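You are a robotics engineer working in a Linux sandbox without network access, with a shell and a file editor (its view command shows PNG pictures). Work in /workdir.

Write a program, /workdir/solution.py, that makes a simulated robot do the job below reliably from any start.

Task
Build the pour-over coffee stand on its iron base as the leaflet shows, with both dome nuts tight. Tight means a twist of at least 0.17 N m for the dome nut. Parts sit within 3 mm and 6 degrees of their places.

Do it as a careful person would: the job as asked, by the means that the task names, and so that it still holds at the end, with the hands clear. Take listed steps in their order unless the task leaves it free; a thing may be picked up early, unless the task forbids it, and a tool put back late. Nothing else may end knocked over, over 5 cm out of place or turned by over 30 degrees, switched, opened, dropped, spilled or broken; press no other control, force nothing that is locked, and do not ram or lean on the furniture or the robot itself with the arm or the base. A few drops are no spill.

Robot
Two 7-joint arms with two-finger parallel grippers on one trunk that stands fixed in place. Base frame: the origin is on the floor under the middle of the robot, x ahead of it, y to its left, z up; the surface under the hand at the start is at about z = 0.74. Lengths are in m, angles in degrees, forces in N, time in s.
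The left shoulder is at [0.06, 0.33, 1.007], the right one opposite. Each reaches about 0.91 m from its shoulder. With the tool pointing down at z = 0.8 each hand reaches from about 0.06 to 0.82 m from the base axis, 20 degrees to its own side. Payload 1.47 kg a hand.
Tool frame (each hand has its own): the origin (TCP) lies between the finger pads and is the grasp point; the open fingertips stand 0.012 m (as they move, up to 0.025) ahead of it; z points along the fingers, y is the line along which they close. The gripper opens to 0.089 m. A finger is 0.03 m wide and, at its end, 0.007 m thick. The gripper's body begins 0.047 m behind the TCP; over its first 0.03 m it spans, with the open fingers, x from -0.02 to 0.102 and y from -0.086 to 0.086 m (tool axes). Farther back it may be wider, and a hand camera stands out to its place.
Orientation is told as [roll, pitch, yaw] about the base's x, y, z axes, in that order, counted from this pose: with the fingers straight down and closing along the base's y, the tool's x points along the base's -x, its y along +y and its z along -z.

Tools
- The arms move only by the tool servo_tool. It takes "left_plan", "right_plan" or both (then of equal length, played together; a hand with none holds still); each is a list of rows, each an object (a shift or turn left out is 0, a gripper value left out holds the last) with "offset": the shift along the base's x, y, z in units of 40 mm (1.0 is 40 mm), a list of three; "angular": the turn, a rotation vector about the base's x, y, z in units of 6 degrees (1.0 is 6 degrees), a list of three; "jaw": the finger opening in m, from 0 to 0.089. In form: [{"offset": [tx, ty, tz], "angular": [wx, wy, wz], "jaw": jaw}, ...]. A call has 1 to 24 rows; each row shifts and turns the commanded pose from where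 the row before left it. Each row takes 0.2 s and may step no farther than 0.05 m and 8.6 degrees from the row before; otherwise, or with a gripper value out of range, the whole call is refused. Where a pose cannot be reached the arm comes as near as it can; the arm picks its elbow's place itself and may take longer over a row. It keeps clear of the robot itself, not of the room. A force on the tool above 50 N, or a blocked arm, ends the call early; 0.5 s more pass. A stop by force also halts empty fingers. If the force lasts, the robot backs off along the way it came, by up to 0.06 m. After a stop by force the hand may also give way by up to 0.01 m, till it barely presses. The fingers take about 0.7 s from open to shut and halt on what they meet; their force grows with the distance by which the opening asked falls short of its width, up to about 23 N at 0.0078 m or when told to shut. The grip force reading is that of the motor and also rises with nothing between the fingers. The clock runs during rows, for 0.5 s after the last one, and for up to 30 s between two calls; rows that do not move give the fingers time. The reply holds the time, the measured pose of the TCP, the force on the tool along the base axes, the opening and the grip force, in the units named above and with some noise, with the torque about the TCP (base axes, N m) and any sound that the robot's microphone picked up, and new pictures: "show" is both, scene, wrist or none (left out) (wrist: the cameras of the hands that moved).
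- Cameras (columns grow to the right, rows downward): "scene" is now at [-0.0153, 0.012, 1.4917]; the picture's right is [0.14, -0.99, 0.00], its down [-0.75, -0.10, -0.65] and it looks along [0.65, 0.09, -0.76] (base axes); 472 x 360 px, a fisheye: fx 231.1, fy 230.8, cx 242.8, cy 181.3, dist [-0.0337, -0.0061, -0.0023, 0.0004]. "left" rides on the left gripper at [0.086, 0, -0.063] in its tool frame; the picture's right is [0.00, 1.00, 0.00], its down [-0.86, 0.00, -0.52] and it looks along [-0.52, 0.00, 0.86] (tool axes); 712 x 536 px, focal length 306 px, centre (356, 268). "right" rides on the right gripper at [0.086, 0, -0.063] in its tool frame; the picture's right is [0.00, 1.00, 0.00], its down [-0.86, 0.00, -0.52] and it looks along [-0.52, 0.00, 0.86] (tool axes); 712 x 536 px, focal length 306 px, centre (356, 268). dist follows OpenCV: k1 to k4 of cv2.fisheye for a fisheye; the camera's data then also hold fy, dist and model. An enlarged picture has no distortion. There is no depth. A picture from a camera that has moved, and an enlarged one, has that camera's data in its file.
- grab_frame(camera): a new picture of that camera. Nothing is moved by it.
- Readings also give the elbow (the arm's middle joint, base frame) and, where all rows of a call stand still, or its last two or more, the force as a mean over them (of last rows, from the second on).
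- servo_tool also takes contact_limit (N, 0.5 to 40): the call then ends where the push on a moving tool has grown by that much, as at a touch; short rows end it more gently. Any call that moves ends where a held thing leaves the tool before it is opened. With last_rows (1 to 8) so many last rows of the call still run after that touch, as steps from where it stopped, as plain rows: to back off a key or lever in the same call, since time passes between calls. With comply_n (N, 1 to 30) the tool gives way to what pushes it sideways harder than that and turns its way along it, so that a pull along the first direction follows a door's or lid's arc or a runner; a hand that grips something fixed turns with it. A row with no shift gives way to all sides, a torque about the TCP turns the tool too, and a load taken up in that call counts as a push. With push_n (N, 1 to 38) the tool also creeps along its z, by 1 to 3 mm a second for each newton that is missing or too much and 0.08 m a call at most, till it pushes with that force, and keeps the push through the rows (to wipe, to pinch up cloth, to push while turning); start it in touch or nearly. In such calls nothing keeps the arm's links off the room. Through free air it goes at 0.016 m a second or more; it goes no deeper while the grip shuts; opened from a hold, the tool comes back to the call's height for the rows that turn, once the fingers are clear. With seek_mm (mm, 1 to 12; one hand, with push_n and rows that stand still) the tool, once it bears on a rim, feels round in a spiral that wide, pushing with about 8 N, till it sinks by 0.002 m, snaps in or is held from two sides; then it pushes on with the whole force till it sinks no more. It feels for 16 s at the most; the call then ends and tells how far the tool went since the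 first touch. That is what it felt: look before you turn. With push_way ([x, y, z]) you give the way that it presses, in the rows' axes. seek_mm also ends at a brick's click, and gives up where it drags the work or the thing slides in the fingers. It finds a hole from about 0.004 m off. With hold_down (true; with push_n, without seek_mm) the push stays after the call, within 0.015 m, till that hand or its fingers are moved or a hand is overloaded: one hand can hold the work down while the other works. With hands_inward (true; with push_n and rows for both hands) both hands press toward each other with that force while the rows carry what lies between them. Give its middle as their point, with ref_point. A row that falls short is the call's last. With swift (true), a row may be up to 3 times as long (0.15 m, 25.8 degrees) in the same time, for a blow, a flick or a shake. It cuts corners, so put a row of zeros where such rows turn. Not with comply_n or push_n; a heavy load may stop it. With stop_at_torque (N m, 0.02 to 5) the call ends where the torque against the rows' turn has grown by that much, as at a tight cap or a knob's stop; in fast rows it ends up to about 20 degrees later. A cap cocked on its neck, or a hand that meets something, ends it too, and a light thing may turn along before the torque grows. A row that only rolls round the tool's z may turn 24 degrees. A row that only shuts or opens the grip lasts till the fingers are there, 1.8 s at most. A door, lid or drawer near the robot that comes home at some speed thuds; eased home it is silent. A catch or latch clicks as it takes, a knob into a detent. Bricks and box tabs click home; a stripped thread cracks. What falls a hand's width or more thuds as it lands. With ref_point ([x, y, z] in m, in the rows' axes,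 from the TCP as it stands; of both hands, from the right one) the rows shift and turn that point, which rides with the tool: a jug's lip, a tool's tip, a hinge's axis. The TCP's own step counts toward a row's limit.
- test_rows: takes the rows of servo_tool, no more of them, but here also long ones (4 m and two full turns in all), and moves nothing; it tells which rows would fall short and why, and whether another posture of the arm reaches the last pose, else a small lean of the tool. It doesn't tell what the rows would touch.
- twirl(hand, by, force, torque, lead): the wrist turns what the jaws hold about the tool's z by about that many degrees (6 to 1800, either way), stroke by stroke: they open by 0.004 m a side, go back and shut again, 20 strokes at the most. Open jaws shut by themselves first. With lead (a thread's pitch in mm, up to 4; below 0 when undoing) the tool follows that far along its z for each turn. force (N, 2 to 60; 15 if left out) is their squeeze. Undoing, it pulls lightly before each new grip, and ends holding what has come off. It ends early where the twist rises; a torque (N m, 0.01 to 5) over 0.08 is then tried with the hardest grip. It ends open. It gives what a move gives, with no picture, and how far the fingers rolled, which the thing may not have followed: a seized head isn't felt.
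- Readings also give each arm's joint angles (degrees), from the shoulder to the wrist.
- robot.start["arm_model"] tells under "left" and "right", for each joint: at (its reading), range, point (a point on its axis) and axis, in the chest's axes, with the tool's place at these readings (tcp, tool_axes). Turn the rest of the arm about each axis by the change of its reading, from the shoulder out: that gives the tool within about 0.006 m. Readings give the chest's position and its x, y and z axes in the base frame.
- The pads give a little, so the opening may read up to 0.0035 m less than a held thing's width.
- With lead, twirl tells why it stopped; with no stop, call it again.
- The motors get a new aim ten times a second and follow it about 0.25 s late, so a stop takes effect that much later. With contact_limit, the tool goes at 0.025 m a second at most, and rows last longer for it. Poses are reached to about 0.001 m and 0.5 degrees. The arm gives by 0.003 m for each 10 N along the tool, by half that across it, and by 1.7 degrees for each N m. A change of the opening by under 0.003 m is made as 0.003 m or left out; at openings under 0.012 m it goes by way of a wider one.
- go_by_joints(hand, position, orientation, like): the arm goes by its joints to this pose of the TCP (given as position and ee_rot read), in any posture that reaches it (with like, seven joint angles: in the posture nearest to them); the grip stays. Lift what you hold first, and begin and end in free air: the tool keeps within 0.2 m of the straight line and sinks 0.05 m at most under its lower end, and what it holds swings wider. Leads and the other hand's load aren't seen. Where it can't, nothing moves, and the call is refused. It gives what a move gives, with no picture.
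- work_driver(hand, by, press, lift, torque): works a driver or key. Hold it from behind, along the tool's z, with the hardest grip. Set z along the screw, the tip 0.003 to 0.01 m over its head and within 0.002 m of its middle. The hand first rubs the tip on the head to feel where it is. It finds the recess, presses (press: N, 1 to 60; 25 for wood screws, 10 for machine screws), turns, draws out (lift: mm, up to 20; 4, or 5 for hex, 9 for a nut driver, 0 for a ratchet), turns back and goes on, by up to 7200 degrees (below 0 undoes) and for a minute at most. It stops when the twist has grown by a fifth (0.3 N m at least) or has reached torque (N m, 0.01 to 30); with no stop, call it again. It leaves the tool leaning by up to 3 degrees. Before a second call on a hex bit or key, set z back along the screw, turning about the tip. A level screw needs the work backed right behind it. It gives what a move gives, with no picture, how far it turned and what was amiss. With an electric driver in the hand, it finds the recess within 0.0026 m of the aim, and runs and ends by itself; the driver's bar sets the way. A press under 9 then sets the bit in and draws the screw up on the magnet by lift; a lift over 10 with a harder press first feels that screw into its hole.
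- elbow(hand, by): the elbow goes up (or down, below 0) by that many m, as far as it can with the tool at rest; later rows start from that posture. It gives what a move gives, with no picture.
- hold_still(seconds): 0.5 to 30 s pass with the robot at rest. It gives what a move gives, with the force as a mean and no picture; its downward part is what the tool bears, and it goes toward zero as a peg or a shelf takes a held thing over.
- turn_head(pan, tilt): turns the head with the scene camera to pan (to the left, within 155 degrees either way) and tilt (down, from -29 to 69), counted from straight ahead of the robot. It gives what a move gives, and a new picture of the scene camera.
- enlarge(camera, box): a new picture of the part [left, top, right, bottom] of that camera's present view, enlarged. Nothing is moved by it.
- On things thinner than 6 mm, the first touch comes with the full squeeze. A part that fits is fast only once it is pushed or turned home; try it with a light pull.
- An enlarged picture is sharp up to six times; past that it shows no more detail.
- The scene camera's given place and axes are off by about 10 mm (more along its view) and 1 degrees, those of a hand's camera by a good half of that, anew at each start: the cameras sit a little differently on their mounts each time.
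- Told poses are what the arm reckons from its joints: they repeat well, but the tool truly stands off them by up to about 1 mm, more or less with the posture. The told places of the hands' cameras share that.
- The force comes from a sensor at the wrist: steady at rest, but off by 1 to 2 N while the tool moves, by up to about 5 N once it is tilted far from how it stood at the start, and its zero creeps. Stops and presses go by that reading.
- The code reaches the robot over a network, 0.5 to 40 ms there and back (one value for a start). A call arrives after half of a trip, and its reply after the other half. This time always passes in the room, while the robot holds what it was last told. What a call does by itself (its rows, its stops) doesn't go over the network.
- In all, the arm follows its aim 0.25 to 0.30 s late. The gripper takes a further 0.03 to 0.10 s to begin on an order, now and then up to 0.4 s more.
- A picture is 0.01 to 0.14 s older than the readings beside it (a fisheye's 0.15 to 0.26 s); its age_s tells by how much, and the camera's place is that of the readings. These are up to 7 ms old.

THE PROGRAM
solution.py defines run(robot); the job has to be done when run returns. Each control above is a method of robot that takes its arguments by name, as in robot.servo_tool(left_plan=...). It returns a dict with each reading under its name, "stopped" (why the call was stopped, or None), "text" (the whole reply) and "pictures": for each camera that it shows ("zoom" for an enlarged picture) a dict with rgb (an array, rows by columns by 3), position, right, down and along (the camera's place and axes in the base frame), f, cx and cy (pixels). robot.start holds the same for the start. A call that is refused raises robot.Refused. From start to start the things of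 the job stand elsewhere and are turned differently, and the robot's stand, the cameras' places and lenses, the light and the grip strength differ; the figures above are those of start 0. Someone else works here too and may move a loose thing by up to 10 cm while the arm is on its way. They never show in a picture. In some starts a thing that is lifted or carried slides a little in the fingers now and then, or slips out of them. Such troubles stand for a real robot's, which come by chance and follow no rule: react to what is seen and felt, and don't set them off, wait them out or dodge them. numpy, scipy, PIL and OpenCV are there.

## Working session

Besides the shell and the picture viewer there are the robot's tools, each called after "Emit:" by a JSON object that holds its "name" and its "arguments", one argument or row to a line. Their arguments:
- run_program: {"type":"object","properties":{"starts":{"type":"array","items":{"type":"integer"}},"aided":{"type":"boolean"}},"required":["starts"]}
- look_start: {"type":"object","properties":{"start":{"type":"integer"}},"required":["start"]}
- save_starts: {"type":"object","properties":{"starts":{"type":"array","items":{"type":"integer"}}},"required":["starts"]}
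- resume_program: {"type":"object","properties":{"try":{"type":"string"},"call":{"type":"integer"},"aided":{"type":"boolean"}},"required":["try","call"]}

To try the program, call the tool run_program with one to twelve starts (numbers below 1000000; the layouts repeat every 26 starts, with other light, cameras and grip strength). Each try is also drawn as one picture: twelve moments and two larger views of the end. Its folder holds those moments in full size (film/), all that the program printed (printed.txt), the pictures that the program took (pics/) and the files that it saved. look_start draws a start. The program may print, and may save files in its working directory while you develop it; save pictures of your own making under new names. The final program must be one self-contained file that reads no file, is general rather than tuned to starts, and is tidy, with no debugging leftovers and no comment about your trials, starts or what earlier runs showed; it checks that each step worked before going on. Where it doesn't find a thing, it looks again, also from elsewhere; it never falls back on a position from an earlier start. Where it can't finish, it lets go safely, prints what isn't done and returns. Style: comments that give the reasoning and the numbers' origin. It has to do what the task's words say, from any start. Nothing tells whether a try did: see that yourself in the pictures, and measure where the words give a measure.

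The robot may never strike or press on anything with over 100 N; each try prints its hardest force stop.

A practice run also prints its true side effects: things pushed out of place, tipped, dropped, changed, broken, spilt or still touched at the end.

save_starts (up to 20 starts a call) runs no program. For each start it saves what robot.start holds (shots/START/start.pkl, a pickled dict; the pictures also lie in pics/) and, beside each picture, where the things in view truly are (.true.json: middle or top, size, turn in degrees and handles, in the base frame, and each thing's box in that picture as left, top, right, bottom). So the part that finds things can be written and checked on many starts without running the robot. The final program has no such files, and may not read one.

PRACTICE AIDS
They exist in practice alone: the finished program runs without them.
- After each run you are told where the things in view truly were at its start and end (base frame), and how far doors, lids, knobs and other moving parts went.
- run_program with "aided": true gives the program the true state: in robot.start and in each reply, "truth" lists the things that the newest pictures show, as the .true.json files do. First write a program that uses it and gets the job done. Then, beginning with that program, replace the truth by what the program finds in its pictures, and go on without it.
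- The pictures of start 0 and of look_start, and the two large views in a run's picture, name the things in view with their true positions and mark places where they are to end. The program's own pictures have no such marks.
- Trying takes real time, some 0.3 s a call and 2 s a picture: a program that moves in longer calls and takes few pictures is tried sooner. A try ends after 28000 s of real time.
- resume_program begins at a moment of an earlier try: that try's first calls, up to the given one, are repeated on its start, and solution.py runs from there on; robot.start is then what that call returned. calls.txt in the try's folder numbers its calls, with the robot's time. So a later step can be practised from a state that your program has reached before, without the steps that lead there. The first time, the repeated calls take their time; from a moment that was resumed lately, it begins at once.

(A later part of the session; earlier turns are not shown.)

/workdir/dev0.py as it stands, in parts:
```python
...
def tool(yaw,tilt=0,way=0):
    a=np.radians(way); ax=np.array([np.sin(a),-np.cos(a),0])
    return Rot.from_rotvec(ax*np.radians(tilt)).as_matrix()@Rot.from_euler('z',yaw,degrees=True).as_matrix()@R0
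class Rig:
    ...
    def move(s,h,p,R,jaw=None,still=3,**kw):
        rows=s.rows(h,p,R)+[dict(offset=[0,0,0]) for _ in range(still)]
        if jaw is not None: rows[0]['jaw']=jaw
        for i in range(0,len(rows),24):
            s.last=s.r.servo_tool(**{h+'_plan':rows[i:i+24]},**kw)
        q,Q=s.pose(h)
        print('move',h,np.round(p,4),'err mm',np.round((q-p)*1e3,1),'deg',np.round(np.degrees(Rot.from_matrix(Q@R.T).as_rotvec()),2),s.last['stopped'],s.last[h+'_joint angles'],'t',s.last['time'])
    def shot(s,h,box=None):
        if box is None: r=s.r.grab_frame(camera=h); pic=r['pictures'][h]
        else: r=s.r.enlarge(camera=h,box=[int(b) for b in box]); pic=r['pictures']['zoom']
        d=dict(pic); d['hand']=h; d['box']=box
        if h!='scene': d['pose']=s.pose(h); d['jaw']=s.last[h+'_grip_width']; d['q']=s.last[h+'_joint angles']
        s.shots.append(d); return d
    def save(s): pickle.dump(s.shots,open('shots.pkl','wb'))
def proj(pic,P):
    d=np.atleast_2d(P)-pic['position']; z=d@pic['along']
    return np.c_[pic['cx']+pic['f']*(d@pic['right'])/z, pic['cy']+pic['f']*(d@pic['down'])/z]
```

```bash
cd /workdir; cat > ba.py <<'E'
import pickle,sys,numpy as np,cv2
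from scipy.optimize import least_squares
from scipy.spatial.transform import Rotation as Rot
def camR(p): 
    R=np.c_[p['right'],p['down'],p['along']]; u,_,v=np.linalg.svd(R); return u@v
def run(fn,h,per=True):
    S=[s for s in pickle.load(open(fn,'rb')) if s['hand']==h and s['box'] is None][:12]
    sift=cv2.SIFT_create(contrastThreshold=0.02)
    F=[]
    for s in S:
        g=cv2.cvtColor(s['rgb'],cv2.COLOR_RGB2GRAY)
        k,d=sift.detectAndCompute(g,None); uv=np.array([a.pt for a in k])-0.25+0.5
        d=np.sqrt(d/d.sum(1,keepdims=True))
        F.append((np.c_[(uv[:,0]-s['cx'])/s['f'],(uv[:,1]-s['cy'])/s['f'],np.ones(len(uv))],d))
    Rs=np.array([camR(s) for s in S]); Cs=np.array([s['position'] for s in S])
    I=[];J=[];A=[];B=[]
    for i in range(len(S)):
        for j in range(i):
            if np.linalg.norm(Cs[i]-Cs[j])<0.03: continue
            m=cv2.BFMatcher().knnMatch(F[i][1],F[j][1],k=2)
            for a,b in m:
                if a.distance<0.75*b.distance: I.append(i);J.append(j);A.append(F[i][0][a.queryIdx]);B.append(F[j][0][a.trainIdx])
    I,J,A,B=map(np.array,(I,J,A,B))
    def res(x,full=False):
        R=Rs@Rot.from_rotvec(x[3:6]).as_matrix(); C=Cs+Rs@x[:3]
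        if len(x)>6:
            e=x[6:].reshape(-1,6); C=C+e[:,:3]; R=Rot.from_rotvec(e[:,3:]).as_matrix()@R
        a=np.einsum('nij,nj->ni',R[I],A); b=np.einsum('nij,nj->ni',R[J],B)
        a/=np.linalg.norm(a,axis=1)[:,None]; b/=np.linalg.norm(b,axis=1)[:,None]
        t=C[J]-C[I]; n=np.cross(a,b); nn=np.linalg.norm(n,axis=1)+1e-9
        gap=(t*n).sum(1)/nn; da=(np.cross(t,b)*n).sum(1)/nn**2; db=(np.cross(t,a)*n).sum(1)/nn**2
        r=gap/np.hypot(da,db)*306
        if full: return r,da,db,C[I]+a*da[:,None]
        return r
    x=np.zeros(6)
    r,da,db,P=res(x,True); ok=(abs(r)<12)&(da>0.1)&(db>0.1)&(da<0.8)&(db<0.8)&(P[:,2]>0.7)
    I,J,A,B=I[ok],J[ok],A[ok],B[ok]
    for fs in (2,0.3):
        x=least_squares(res,x,loss='cauchy',f_scale=fs,x_scale=0.001).x
    r=res(x); print(h,len(r),'t mm',np.round(x[:3]*1e3,2),'r deg',np.round(np.degrees(x[3:]),3),'med',np.median(abs(r)).round(3))
    ok=abs(r)<1.5; I,J,A,B=I[ok],J[ok],A[ok],B[ok]
    sg=np.tile([0.0004]*3+[0.0007]*3,len(S))
    def f(y):
        r=res(y)/0.25; return np.r_[np.sign(r)*np.sqrt(np.log1p(r*r)),y[6:]/sg]
    o=least_squares(f,np.r_[x,np.zeros(6*len(S))],x_scale=0.001); y=o.x
    sd=np.sqrt(np.diag(np.linalg.inv(o.jac.T@o.jac)))[:6]
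    print('   per-view: t mm',np.round(y[:3]*1e3,2),'r deg',np.round(np.degrees(y[3:6]),3),'med',np.median(abs(res(y))).round(3),'sd',np.round(sd[:3]*1e3,2),np.round(np.degrees(sd[3:]),3))
    e=y[6:].reshape(-1,6); print('   view rms mm',np.round(e[:,:3].std(0)*1e3,2),'deg',np.round(np.degrees(e[:,3:].std(0)),3))
    return y[:6]
if __name__=='__main__':
    out={}
    for s in range(3):
        for h in ('left','right'): out[s,h]=run(f'runs/004_start{s}/shots.pkl',h)
    pickle.dump(out,open('tmp/cal004.pkl','wb'))
E
time python3 ba.py
python3 - <<'E'
import pickle,numpy as np
from PIL import Image
S=pickle.load(open('runs/004_start0/shots.pkl','rb'))
S=[s for s in S if s['hand']=='left']
ims=[S[i]['rgb'] for i in (8,10,13,16,17,18)]
Image.fromarray(np.vstack([np.hstack(ims[i:i+2]) for i in (0,2,4)])).save('tmp/a.png')
print([ (s['jaw'],s['f'],s['cx'],s['cy']) for s in S[12:]])
from ba import camR
for s in S[:4]:
    p,R=s['pose']; print(np.round(R.T@(s['position']-p),4), np.round((R.T@camR(s)).T.ravel(),4))
E
```

```text
left 2724 t mm [-6.9  -0.23  6.71] r deg [0.157 0.1   0.26 ] med 0.25
   per-view: t mm [-6.8  -0.02  6.63] r deg [0.179 0.08  0.311] med 0.174 sd [0.17 0.32 0.44] [0.023 0.025 0.055]
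   view rms mm [0.11 0.15 0.15] deg [0.007 0.011 0.011]
right 3087 t mm [-0.3   3.81 13.23] r deg [ 0.678 -0.073 -0.075] med 0.272
   per-view: t mm [-0.29  3.79 13.11] r deg [ 0.665 -0.075 -0.034] med 0.167 sd [0.16 0.31 0.43] [0.021 0.022 0.047]
   view rms mm [0.13 0.09 0.13] deg [0.019 0.015 0.017]
left 2892 t mm [-0.63  2.05 10.24] r deg [-0.406 -0.395 -0.374] med 0.265
   per-view: t mm [-0.48  1.75 10.09] r deg [-0.441 -0.419 -0.376] med 0.179 sd [0.17 0.32 0.44] [0.023 0.025 0.051]
   view rms mm [0.15 0.14 0.23] deg [0.017 0.013 0.014]
right 2628 t mm [2.84 0.43 8.31] r deg [-0.097 -0.062 -0.157] med 0.337
   per-view: t mm [2.92 0.49 8.3 ] r deg [-0.118 -0.075 -0.11 ] med 0.16 sd [0.17 0.32 0.44] [0.021 0.023 0.05 ]
   view rms mm [0.21 0.14 0.25] deg [0.017 0.019 0.026]
left 2640 t mm [ 5.9  -0.92 -3.01] r deg [ 0.312 -0.202 -0.217] med 0.255
   per-view: t mm [ 5.96 -1.11 -2.88] r deg [ 0.315 -0.207 -0.218] med 0.16 sd [0.19 0.33 0.44] [0.022 0.027 0.054]
   view rms mm [0.16 0.07 0.12] deg [0.009 0.016 0.014]
right 3522 t mm [ -0.04  -1.85 -17.18] r deg [-0.34   0.182 -0.292] med 0.246
   per-view: t mm [  0.11  -1.59 -17.21] r deg [-0.305  0.154 -0.199] med 0.158 sd [0.17 0.32 0.45] [0.02  0.022 0.047]
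   view rms mm [0.19 0.17 0.18] deg [0.016 0.015 0.011]
[(0.0888, 306.2, 356.0, 268.0), (0.0888, 695.4, 808.5, -72.7), (0.0888, 695.4, -96.5, -72.7), (0.06, 306.2, 356.0, 268.0), (0.03, 306.2, 356.0, 268.0), (0.0, 306.2, 356.0, 268.0), (0.0, 1362.5, 356.0, -52.4)]
[ 0.0863 -0.0002 -0.0633] [-8.000e-04  1.000e+00  3.000e-04 -8.564e-01 -5.000e-04 -5.164e-01
 -5.164e-01 -6.000e-04  8.564e-01]
[ 0.0861 -0.0002 -0.0631] [-4.000e-04  1.000e+00 -0.000e+00 -8.557e-01 -4.000e-04 -5.174e-01
 -5.174e-01 -2.000e-04  8.557e-01]
[ 0.0864 -0.0003 -0.0632] [-5.000e-04  1.000e+00  5.000e-04 -8.556e-01 -2.000e-04 -5.176e-01
 -5.176e-01 -7.000e-04  8.556e-01]
[ 0.0861  0.0002 -0.0633] [-1.600e-03  1.000e+00  1.000e-03 -8.562e-01 -9.000e-04 -5.167e-01
 -5.167e-01 -1.700e-03  8.562e-01]
real	0m20.827s
user	0m35.903s
sys	0m1.101s
```

View /workdir/tmp/a.png

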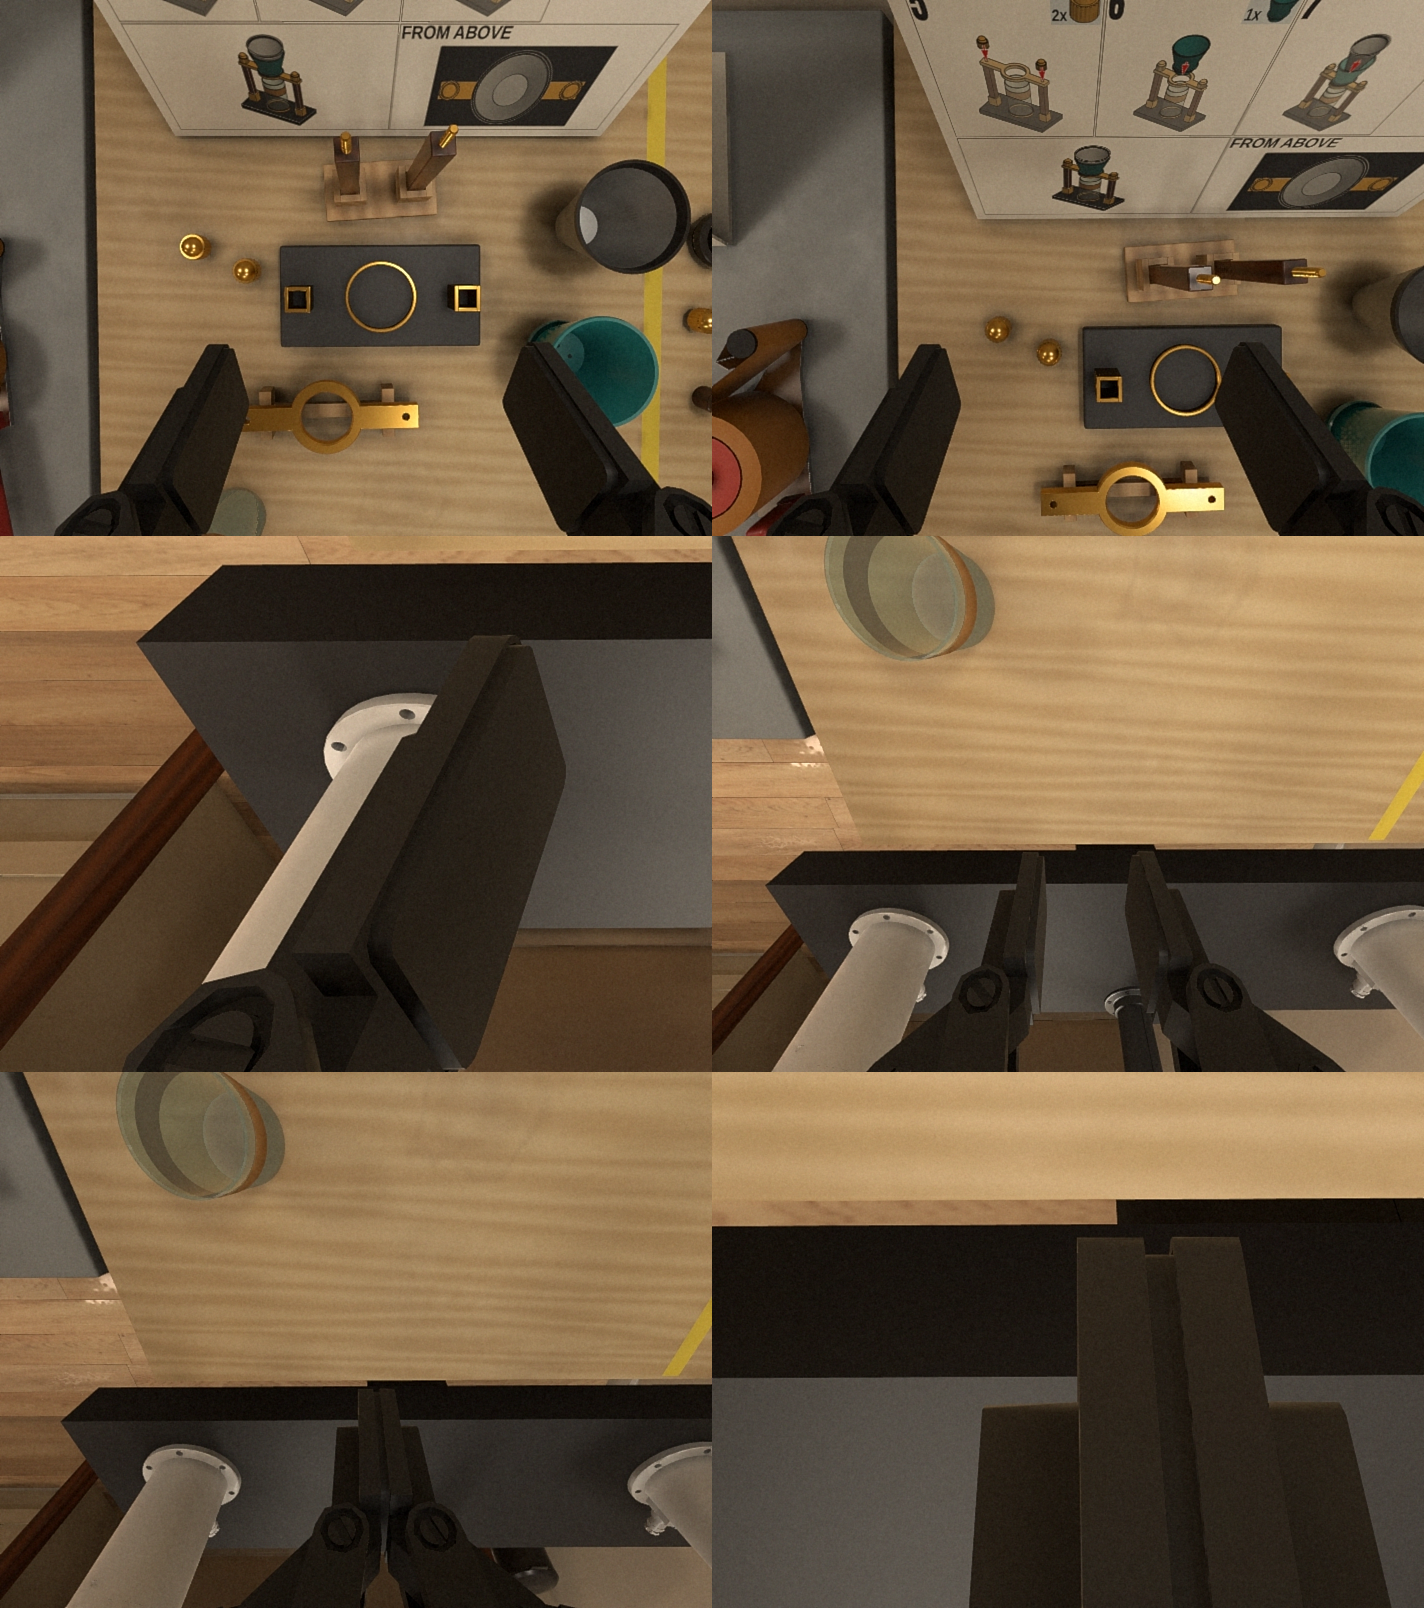

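```bash
cd /workdir
cat dev0.py > solution.py; cat >> solution.py <<'E'
def run(robot):
    g=Rig(robot)
    import sys
    so=sys.stdout; sys.stdout=open('log.txt','w')
    def zoom(h,pic,P,w):
        u=proj(pic,np.array(P))[0]
        return g.shot(h,[u[0]-w/2,u[1]-w*0.375,u[0]+w/2,u[1]+w*0.375])
    h='left'
    g.move('right',[0.30,-0.38,1.06],tool(0))
    g.move(h,[0.62,0.1,0.95],tool(0))
    def pr(t,r): print(t,r['time'],np.round((np.array(r['left_position'])-[0.62,0.1,0.95])*1e3,1),r['left_ee_rot'],r['left_joint angles'],r['left_ft_force'])
    for i in range(3): pr('hold',robot.hold_still(seconds=0.5))
    for i in range(3): pr('zero',robot.servo_tool(left_plan=[dict(offset=[0,0,0])]*2))
    for i in range(8): pr('+x.3',robot.servo_tool(left_plan=[dict(offset=[0.3/40,0,0])]+[dict(offset=[0,0,0])]*2))
    for i in range(4): pr('-x.3',robot.servo_tool(left_plan=[dict(offset=[-0.3/40,0,0])]+[dict(offset=[0,0,0])]*2))
    for i in range(6): pr('-z2',robot.servo_tool(left_plan=[dict(offset=[0,0,-2/40])]+[dict(offset=[0,0,0])]*2))
    for i in range(6): pr('-z2c',robot.servo_tool(left_plan=[dict(offset=[0,0,-2/40])]+[dict(offset=[0,0,0])]*2,contact_limit=3))
    g.last=robot.hold_still(seconds=0.5)
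    g.move(h,[0.45,0.19,0.95],tool(0)); p=g.shot(h); zoom(h,p,[0.444,0.188,0.79],260)
    g.move(h,[0.32,0.19,0.95],tool(0,0)); g.move(h,[0.32,0.19,0.85],tool(0,30)); p=g.shot(h); zoom(h,p,[0.444,0.188,0.79],220)
    g.move(h,[0.32,0.3,1.05],tool(0,0));
    h='right'
    g.move(h,[0.62,-0.13,0.95],tool(0)); p=g.shot(h); zoom(h,p,[0.614,-0.131,0.78],220); zoom(h,p,[0.739,-0.156,0.78],180)
    g.move(h,[0.50,-0.13,0.95],tool(0,20));g.move(h,[0.50,-0.12,0.82],tool(0,50)); p=g.shot(h); zoom(h,p,[0.614,-0.131,0.775],220)
    g.move(h,[0.50,-0.13,0.95],tool(0,20))
    g.move(h,[0.70,-0.15,0.87],tool(0,30)); p=g.shot(h); zoom(h,p,[0.739,-0.156,0.775],280)
    g.move(h,[0.70,-0.0,0.99],tool(0,30))
    g.move(h,[0.79,0.07,0.97],tool(0,45)); p=g.shot(h); zoom(h,p,[0.89,0.12,0.80],200); zoom(h,p,[0.89,-0.04,0.80],240)
    g.save(); sys.stdout.close(); sys.stdout=so
E
```

```text
(no output)
```

Emit:
{"name": "run_program", "arguments": {
  "starts": [0],
  "aided": true
}}

```text
start 0: the program ran to its end; ended at 65 s after 58 calls; force stops 0; side effects: none; picture: runs/005_start0/film.png
truly, at the start (base frame, m): iron stand base middle [0.67, 0.043, 0.759], turned -90.0 degrees; walnut post middle [0.772, 0.073, 0.814], turned -86.0 degrees; walnut post middle [0.776, 0.013, 0.814], turned -86.0 degrees; glass beaker middle [0.444, 0.188, 0.786], turned -141.0 degrees; brass bridge middle [0.554, 0.095, 0.758], turned -89.0 degrees; teal dripper middle [0.614, -0.131, 0.773], turned 18.0 degrees; mesh filter middle [0.739, -0.156, 0.772], turned -85.0 degrees; dome nut middle [0.717, 0.225, 0.75], turned 173.0 degrees; dome nut middle [0.694, 0.175, 0.75], turned -122.0 degrees; crank grip middle [0.565, -0.288, 0.758], turned -90.0 degrees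; bridge rest middle [0.554, 0.095, 0.747], turned -89.0 degrees; crank nut middle [0.645, -0.278, 0.749], turned -90.0 degrees; red tape gun middle [0.569, 0.454, 0.769], turned 10.0 degrees; mill crank middle [0.565, -0.391, 0.751], turned -90.0 degrees; crank spacer middle [0.645, -0.335, 0.744], turned -90.0 degrees; spoked bearing ring middle [0.725, -0.298, 0.75], turned -90.0 degrees
truly, at the end (base frame, m): iron stand base middle [0.67, 0.043, 0.759], turned -90.0 degrees; walnut post middle [0.772, 0.073, 0.814], turned -86.0 degrees; walnut post middle [0.776, 0.013, 0.814], turned -86.0 degrees; glass beaker middle [0.444, 0.188, 0.786], turned -141.0 degrees; brass bridge middle [0.554, 0.095, 0.758], turned -89.0 degrees; teal dripper middle [0.614, -0.131, 0.773], turned 18.0 degrees; mesh filter middle [0.739, -0.156, 0.772], turned -85.0 degrees; leaflet middle [0.924, 0.035, 0.873], turned -90.0 degrees; post holder middle [0.774, 0.043, 0.756], turned -86.0 degrees; bridge rest middle [0.554, 0.095, 0.747], turned -89.0 degrees; red tape gun middle [0.569, 0.454, 0.769], turned 10.0 degrees; spoked bearing ring middle [0.725, -0.298, 0.75], turned -90.0 degrees; crank nut middle [0.645, -0.278, 0.749], turned -90.0 degrees
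```

```bash
cd /workdir; cat runs/005_start0/log.txt | cut -c1-150; python3 - <<'E'
import pickle,numpy as np
from PIL import Image
S=pickle.load(open('runs/005_start0/shots.pkl','rb'))
ims=[s['rgb'] for s in S if s['box'] is not None]
print(len(ims))
Image.fromarray(np.vstack([np.hstack(ims[i:i+2]) for i in (0,2,4,6)])).resize((1100,1656)).save('tmp/a.png')
E
```

```text
move right [ 0.3  -0.38  1.06] err mm [ 0.3 -0.4 -0.2] deg [ 0.  -0.1  0. ] None [54.5, -65.4, -34.3, 136.5, -31.7, 102.5, -149.0] t 2.6
move left [0.62 0.1  0.95] err mm [ 0.  -0.4 -0.2] deg [ 0.  -0.1  0. ] None [34.5, 28.1, -15.9, 83.0, 7.9, 69.9, -162.4] t 5.2
hold 6.2 [-0.1 -0.3 -0.2] [0.0, 0.0, 0.0] [34.5, 28.1, -15.9, 83.0, 7.9, 69.9, -162.4] [0.2, -0.3, -0.2]
hold 7.2 [-0.1 -0.3 -0.2] [0.0, 0.0, 0.0] [34.5, 28.1, -15.9, 83.0, 7.9, 69.9, -162.4] [0.4, -0.5, -0.1]
hold 8.2 [-0.1 -0.3 -0.2] [0.0, 0.0, 0.0] [34.5, 28.1, -15.9, 83.0, 7.9, 69.9, -162.4] [0.3, -0.3, -0.2]
zero 9.2 [-0.1 -0.2 -0.2] [0.0, 0.0, 0.0] [34.5, 28.1, -15.9, 83.0, 7.9, 69.9, -162.4] [0.4, -0.3, -0.2]
zero 10.1 [-0.1 -0.2 -0.2] [0.0, 0.0, 0.0] [34.5, 28.1, -15.9, 83.0, 7.9, 69.9, -162.4] [0.5, -0.3, 0.1]
zero 11.1 [-0.1 -0.2 -0.2] [0.0, 0.0, 0.0] [34.5, 28.1, -15.9, 83.0, 7.9, 69.9, -162.4] [0.3, -0.4, 0.1]
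+x.3 12.3 [-0.1 -0.2 -0.2] [0.0, 0.0, 0.0] [34.5, 28.1, -15.9, 83.0, 7.9, 69.9, -162.4] [0.2, -0.5, 0.1]
+x.3 13.4 [ 0.7  0.  -0.2] [0.0, 0.0, 0.0] [34.4, 28.3, -15.9, 82.7, 8.0, 70.0, -162.4] [0.2, -0.3, 0.3]
+x.3 14.6 [ 0.7  0.  -0.2] [0.0, 0.0, 0.0] [34.4, 28.3, -15.9, 82.7, 8.0, 70.0, -162.4] [0.3, -0.5, 0.1]
+x.3 15.8 [ 0.7  0.  -0.2] [0.0, 0.0, 0.0] [34.4, 28.3, -15.9, 82.7, 8.0, 70.0, -162.4] [0.2, -0.4, 0.3]
+x.3 16.9 [ 1.9  0.  -0.2] [0.0, 0.0, 0.0] [34.3, 28.5, -15.9, 82.4, 8.0, 70.1, -162.5] [0.1, -0.6, -0.1]
+x.3 18.1 [ 1.9  0.  -0.2] [0.0, 0.0, 0.0] [34.3, 28.5, -15.9, 82.4, 8.0, 70.1, -162.5] [0.0, -0.6, 0.0]
+x.3 19.3 [ 1.9  0.  -0.2] [0.0, 0.0, 0.0] [34.3, 28.5, -15.9, 82.4, 8.0, 70.1, -162.5] [-0.1, -0.6, 0.1]
+x.3 20.4 [ 1.9  0.  -0.2] [0.0, 0.0, 0.0] [34.3, 28.5, -15.9, 82.4, 8.0, 70.1, -162.5] [0.0, -0.5, 0.0]
-x.3 21.6 [ 1.9  0.  -0.2] [0.0, 0.0, 0.0] [34.3, 28.5, -15.9, 82.4, 8.0, 70.1, -162.5] [-0.1, -0.6, 0.1]
-x.3 22.8 [ 1.9  0.  -0.2] [0.0, 0.0, 0.0] [34.3, 28.5, -15.9, 82.4, 8.0, 70.1, -162.5] [-0.1, -0.4, -0.1]
-x.3 23.9 [ 1.9  0.  -0.2] [0.0, 0.0, 0.0] [34.3, 28.5, -15.9, 82.4, 8.0, 70.1, -162.5] [0.0, -0.6, -0.1]
-x.3 25.1 [ 1.  -0.1 -0.2] [0.0, -0.1, 0.0] [34.4, 28.3, -15.9, 82.7, 7.9, 70.0, -162.4] [0.2, -0.5, -0.1]
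-z2 26.3 [ 0.9 -0.1 -2.3] [0.0, 0.0, 0.0] [34.3, 28.4, -15.8, 83.0, 8.0, 69.7, -162.4] [0.2, -0.8, 0.2]
-z2 27.5 [ 0.9 -0.4 -4.3] [0.0, 0.0, 0.0] [34.3, 28.4, -15.8, 83.2, 8.0, 69.4, -162.4] [-0.1, -0.4, 0.0]
-z2 28.6 [ 0.9 -0.3 -6.5] [0.0, 0.0, 0.0] [34.3, 28.5, -15.7, 83.4, 8.0, 69.1, -162.4] [0.3, -0.4, 0.1]
-z2 29.8 [ 0.8 -0.3 -8.5] [0.0, 0.0, 0.0] [34.3, 28.6, -15.7, 83.6, 8.0, 68.9, -162.4] [0.1, -0.4, 0.5]
-z2 31.0 [  1.1  -0.2 -10.4] [0.0, 0.0, 0.0] [34.3, 28.7, -15.6, 83.7, 8.0, 68.6, -162.5] [0.1, -0.6, 0.1]
-z2 32.1 [  1.3   0.  -12.3] [0.0, 0.0, 0.0] [34.2, 28.8, -15.6, 84.0, 8.0, 68.3, -162.5] [0.0, -0.4, 0.1]
-z2c 33.3 [  1.1   0.  -14.4] [0.0, 0.0, 0.0] [34.2, 28.8, -15.6, 84.2, 8.0, 68.0, -162.5] [0.0, -0.3, 0.5]
-z2c 34.5 [  1.1  -0.1 -16.1] [0.0, 0.0, 0.0] [34.2, 28.9, -15.5, 84.4, 8.0, 67.7, -162.5] [0.2, -0.6, 0.4]
-z2c 35.6 [  1.2  -0.1 -18.2] [0.0, 0.0, 0.0] [34.2, 29.0, -15.5, 84.6, 8.0, 67.4, -162.5] [-0.1, -0.2, 0.1]
-z2c 36.8 [  1.3  -0.3 -20.3] [0.0, 0.0, 0.0] [34.2, 29.0, -15.4, 84.9, 8.1, 67.1, -162.5] [0.4, -0.4, 0.3]
-z2c 38.0 [  1.1  -0.2 -21.9] [0.0, 0.0, 0.0] [34.2, 29.1, -15.4, 85.1, 8.1, 66.9, -162.5] [-0.2, -0.3, 0.1]
-z2c 39.1 [  1.1  -0.3 -24.1] [0.0, 0.0, 0.0] [34.1, 29.2, -15.3, 85.3, 8.1, 66.6, -162.5] [-0.3, -0.4, 0.0]
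move left [0.45 0.19 0.95] err mm [ 0.1  0.5 -0.2] deg [0.  0.  0.1] None [35.7, -9.7, -15.4, 130.1, -3.0, 59.3, -157.9] t 42.3
move left [0.32 0.19 0.95] err mm [ 0.3  0.5 -0.1] deg [0. 0. 0.] None [40.3, -35.0, -10.8, 150.5, -6.8, 64.1, -145.5] t 44.3
move left [0.32 0.19 0.85] err mm [-0.6 -0.3 -0.6] deg [ 0.09  0.2  -0.25] None [22.3, -39.8, 12.3, 180.8, -31.9, 15.3, -117.5] t 46.3
move left [0.32 0.3  1.05] err mm [0.4 0.  0.3] deg [ 0.1 -0.2  0. ] None [34.8, -46.7, -18.6, 139.0, -13.6, 86.1, -157.4] t 48.7
move right [ 0.62 -0.13  0.95] err mm [ 0.2  0.7 -0.2] deg [0.  0.1 0. ] None [157.4, -39.1, -120.4, 84.5, -34.1, 76.0, -140.2] t 52.1
move right [ 0.5  -0.13  0.95] err mm [ 0.  -0.5 -0.3] deg [0.  0.1 0. ] None [95.7, -17.3, -65.6, 132.0, -38.2, 43.3, -125.6] t 54.2
move right [ 0.5  -0.12  0.82] err mm [0.6 0.2 0.4] deg [-0.06 -0.2  -0.08] None [79.9, 15.8, -50.1, 138.4, -127.6, 18.6, -21.0] t 56.4
move right [ 0.5  -0.13  0.95] err mm [-0.5  0.1  0.1] deg [ 0.19 -0.1   0.07] None [93.4, -16.3, -63.5, 132.4, -36.9, 42.4, -126.5] t 58.7
move right [ 0.7  -0.15  0.87] err mm [ 0.5 -0.6 -0.6] deg [-0.09  0.4  -0.05] None [43.5, 32.0, -28.5, 106.7, 12.8, 17.1, -168.9] t 61.1
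move right [ 0.7  -0.    0.99] err mm [-0.4  0.2  0.9] deg [ 0.09 -0.   -0.05] None [50.5, 33.8, -26.8, 80.8, -0.7, 42.0, -148.4] t 63.4
move right [0.79 0.07 0.97] err mm [ 0.   0.1 -0.7] deg [ 0.07 -0.3  -0.13] None [47.2, 58.9, -30.7, 51.1, -1.5, 36.0, -139.7] t 65.1
8
```

View /workdir/tmp/a.png

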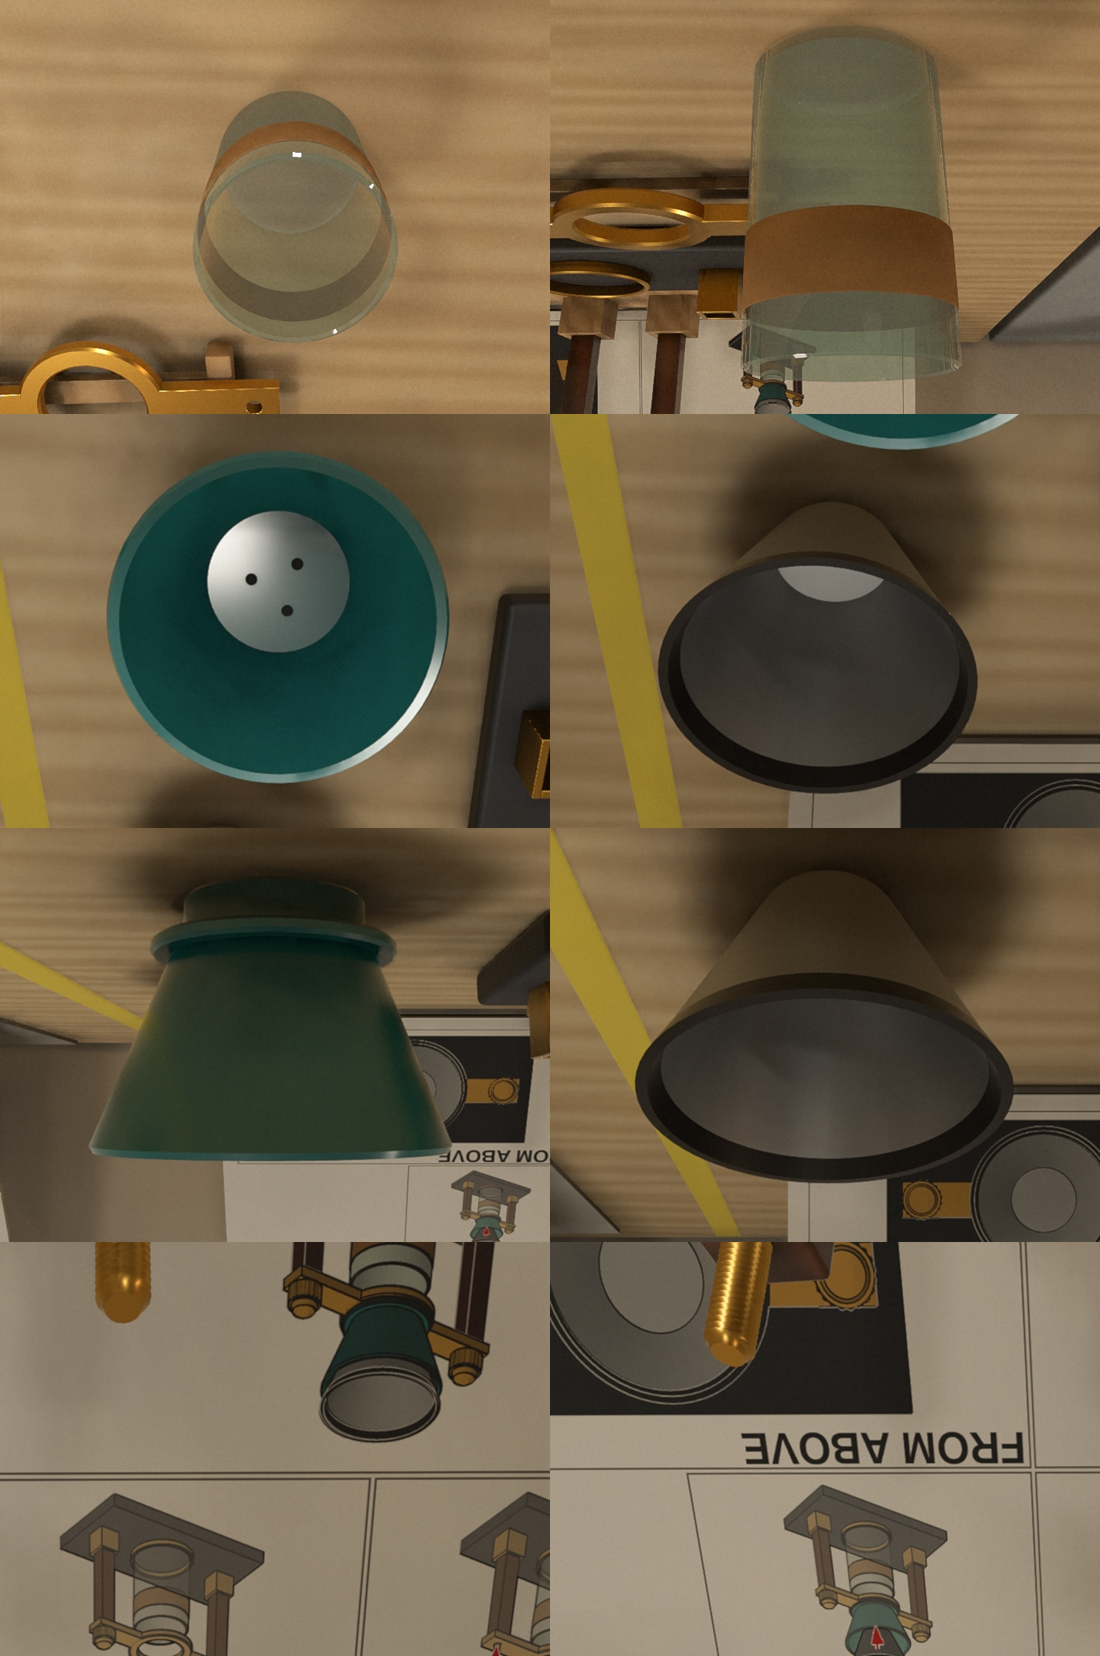

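```bash
cd /workdir
mkdir -p src; cat > geo.py <<'E'
"""dev: measure part shapes"""
import pickle,numpy as np,cv2
from scipy.optimize import least_squares
from scipy.spatial.transform import Rotation as Rot
from scipy.spatial import cKDTree
from PIL import Image
cal=pickle.load(open('tmp/cal004.pkl','rb'))
class V:
    def __init__(s,p,x):
        R=np.c_[p['right'],p['down'],p['along']]; u,_,v=np.linalg.svd(R); R=u@v
        s.C=p['position']+R@x[:3]; s.R=R@Rot.from_rotvec(x[3:6]).as_matrix(); s.f=p['f']; s.c=np.array([p['cx'],p['cy']]); s.rgb=p['rgb']
        s.img=cv2.GaussianBlur(np.log(p['rgb'].astype(np.float32)+12),(0,0),0.8)
    def pr(s,P):
        d=(np.atleast_2d(P)-s.C)@s.R; return s.c+s.f*d[:,:2]/d[:,2:]
    def hit(s,uv,z):
        d=s.R@np.r_[(np.array(uv)-s.c)/s.f,1]; return s.C+d*(z-s.C[2])/d[2]
    def ray(s,uv): return s.R@np.r_[(np.array(uv)-s.c)/s.f,1]
def load(run,start=0):
    return [V(p,cal[start,p['hand']]) for p in pickle.load(open(f'runs/{run}_start{start}/shots.pkl','rb'))]
def rect(v,c,z,half=(0.05,0.05),res=1e-4):
    xs=np.arange(half[0],-half[0],-res)+c[0]; ys=np.arange(half[1],-half[1],-res)+c[1]
    X,Y=np.meshgrid(xs,ys,indexing='ij'); uv=v.pr(np.c_[X.ravel(),Y.ravel(),np.full(X.size,z)]).reshape(*X.shape,2).astype(np.float32)-0.5
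    return cv2.remap(v.rgb,uv[...,0],uv[...,1],cv2.INTER_LINEAR)
def circ(r,z,n=72,a0=0,a1=360):
    a=np.radians(np.linspace(a0,a1,n)); return np.c_[r*np.cos(a),r*np.sin(a),np.full(n,z)]
def line(a,b,n=20): return np.linspace(a,b,n)
def sq(cx,hx,hy,z,m=0.85):
    return [line([cx-hx*m,s*hy,z],[cx+hx*m,s*hy,z]) for s in (1,-1)]+[line([cx+s*hx,-hy*m,z],[cx+s*hx,hy*m,z]) for s in (1,-1)]
def place(P,x,y,yaw): return P@Rot.from_euler('z',yaw,degrees=True).as_matrix().T+[x,y,0]
def fit(build,p0,views,free=None,ranges=(1.5,1.0,0.6,0.4),out=None):
    """build(params,view)->list of polylines in mm"""
    p=dict(p0); keys=free or list(p)
    def pts(p,v):
        U=[];N=[];D=[]
        for c in build(p,v):
            u=v.pr(c/1e3); t=np.gradient(u,axis=0); t/=np.linalg.norm(t,axis=1)[:,None]+1e-12
            U.append(u);N.append(np.c_[t[:,1],-t[:,0]]);D.append(v.f/((c/1e3-v.C)@v.R[:,2])/1e3)
        return np.vstack(U),np.vstack(N),np.concatenate(D)
    for L in ranges:
        M=[]
        for v in views:
            u,n,sc=pts(p,v); s=np.linspace(-1,1,41)[None]*np.maximum(L*sc,1.5)[:,None]
            q=(u[:,None]+n[:,None]*s[...,None]-0.5).astype(np.float32)
            a=cv2.remap(v.img,q[...,0]+0.7*n[:,:1].astype(np.float32),q[...,1]+0.7*n[:,1:].astype(np.float32),cv2.INTER_CUBIC)-cv2.remap(v.img,q[...,0]-0.7*n[:,:1].astype(np.float32),q[...,1]-0.7*n[:,1:].astype(np.float32),cv2.INTER_CUBIC)
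            g=np.linalg.norm(a,axis=2); k=g.argmax(1); i=np.arange(len(k))
            ok=(k>0)&(k<40)&(g[i,k]>0.06)&(u>5).all(1)&(u<[707,531]).all(1)
            M.append((u+n*s[i,k][:,None],n,ok,sc))
        def res(x):
            q={**p,**dict(zip(keys,x))}
            return np.concatenate([(((pts(q,v)[0]-m[0])*m[1]).sum(1)/m[3])[m[2]] for v,m in zip(views,M)]+[(x-np.array([p0[k] for k in keys]))*0.02])
        o=least_squares(res,np.array([p[k] for k in keys],float),loss='cauchy',f_scale=0.15)
        p.update(zip(keys,o.x))
    print({k:round(float(p[k]),2) for k in keys},'med',np.median(abs(o.fun)).round(3),len(o.fun))
    if out: draw(build,p,views,out)
    return p
def draw(build,p,views,out,cols=2):
    ims=[]
    for v in views[:4]:
        im=v.rgb.copy()
        for c in build(p,v):
            for u in v.pr(c/1e3):
                if abs(u).max()<5000: cv2.circle(im,tuple(((u-0.5)*8).astype(int)),6,(255,0,255),-1,cv2.LINE_AA,3)
        ims.append(im)
    if len(ims)%2: ims.append(ims[0]*0)
    Image.fromarray(np.vstack([np.hstack(ims[i:i+2]) for i in range(0,len(ims),2)])).save(out)
E
cat > tmp/m1.py <<'E'
import sys; sys.path.insert(0,'.')
from geo import *
A=load('003');B=load('004');C=load('005')
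def base(p,v):
    c=[]
    for s in (1,-1): c+=sq(s*p['d'],p['i'],p['i'],p['z'])+sq(s*p['d'],p['o'],p['o'],p['z'])
    return [place(k,p['x'],p['y'],p['yaw']) for k in c]
vs=[A[2],A[1],A[0]]+B[:11]+B[19:30]
p=fit(base,dict(x=670,y=43,yaw=-90,d=74,i=8.5,o=11.5,z=778),vs)
def ring(q,v): return [place(k,p['x'],p['y'],p['yaw']) for k in [circ(q['ri'],q['z']),circ(q['ro'],q['z'])]]
q=fit(ring,dict(ri=31,ro=34,z=756),[A[2],A[1],B[8],B[9],B[10],B[7],B[5]])
def plate(q,v):
    c=[]
    cam=Rot.from_euler('z',-p['yaw'],degrees=True).apply(v.C*1e3-[p['x'],p['y'],0])
    for s in (1,-1):
        z=q['z'] if s*cam[1]<q['hy'] else q['z0']; c.append(line([-90,s*q['hy'],z],[90,s*q['hy'],z]))
        z=q['z'] if s*cam[0]<q['hx'] else q['z0']; c.append(line([s*q['hx'],-45,z],[s*q['hx'],45,z]))
    return [place(k,p['x'],p['y'],p['yaw']) for k in c]
r=fit(plate,dict(hx=98,hy=50,z=752,z0=741),vs,ranges=(3,2,1,0.6))
def br(q,v):
    c=[]
    cam=Rot.from_euler('z',-q['yaw'],degrees=True).apply(v.C*1e3-[q['x'],q['y'],0])
    for s in (1,-1):
        z=q['z'] if s*cam[1]<q['hy'] else q['z0']
        for e in (1,-1): c.append(line([e*38,s*q['hy'],z],[e*85,s*q['hy'],z]))
        z=q['z'] if s*cam[0]<q['hx'] else q['z0']; c.append(line([s*q['hx'],-9,z],[s*q['hx'],9,z],10))
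        c.append(circ(q['rh'],q['z'],24)+[s*q['d'],0,0])
    for r,sg,a0,a1 in ((q['ro'],1,25,155),(q['ro'],1,205,335),(q['ri'],-1,0,360)):
        k=circ(r,0,36,a0,a1); n=sg*k[:,:2]/r; k[:,2]=np.where(((cam[:2]-k[:,:2])*n).sum(1)<0,q['zr'],q['z0']); c.append(k)
    return [place(k,q['x'],q['y'],q['yaw']) for k in c]
b=fit(br,dict(x=554,y=95,yaw=-89,hx=88,hy=11,z=762,z0=754,zr=761,rh=3.6,d=74,ro=35,ri=25),[A[6],A[7],A[5],A[0]]+B[:11],ranges=(2,1.5,1,0.6))
draw(lambda _,v: base(p,v)+ring(q,v)+plate(r,v)+br(b,v),None,[A[2],A[1],A[6],A[7]],'tmp/a.png')
E
time python3 tmp/m1.py
```

```text
{'x': 669.88, 'y': 44.68, 'yaw': -89.63, 'd': 74.33, 'i': 7.94, 'o': 11.49, 'z': 777.59} med 0.302 5618
{'ri': 32.07, 'ro': 32.6, 'z': 757.56} med 0.44 692
{'hx': 99.46, 'hy': 49.85, 'z': 752.05, 'z0': 742.61} med 0.295 1381
{'x': 554.11, 'y': 94.99, 'yaw': -88.58, 'hx': 87.81, 'hy': 10.87, 'z': 761.69, 'z0': 754.64, 'zr': 761.35, 'rh': 3.36, 'd': 76.01, 'ro': 34.65, 'ri': 25.5} med 0.29 3114
real	0m32.682s
user	0m46.761s
sys	0m0.361s
```

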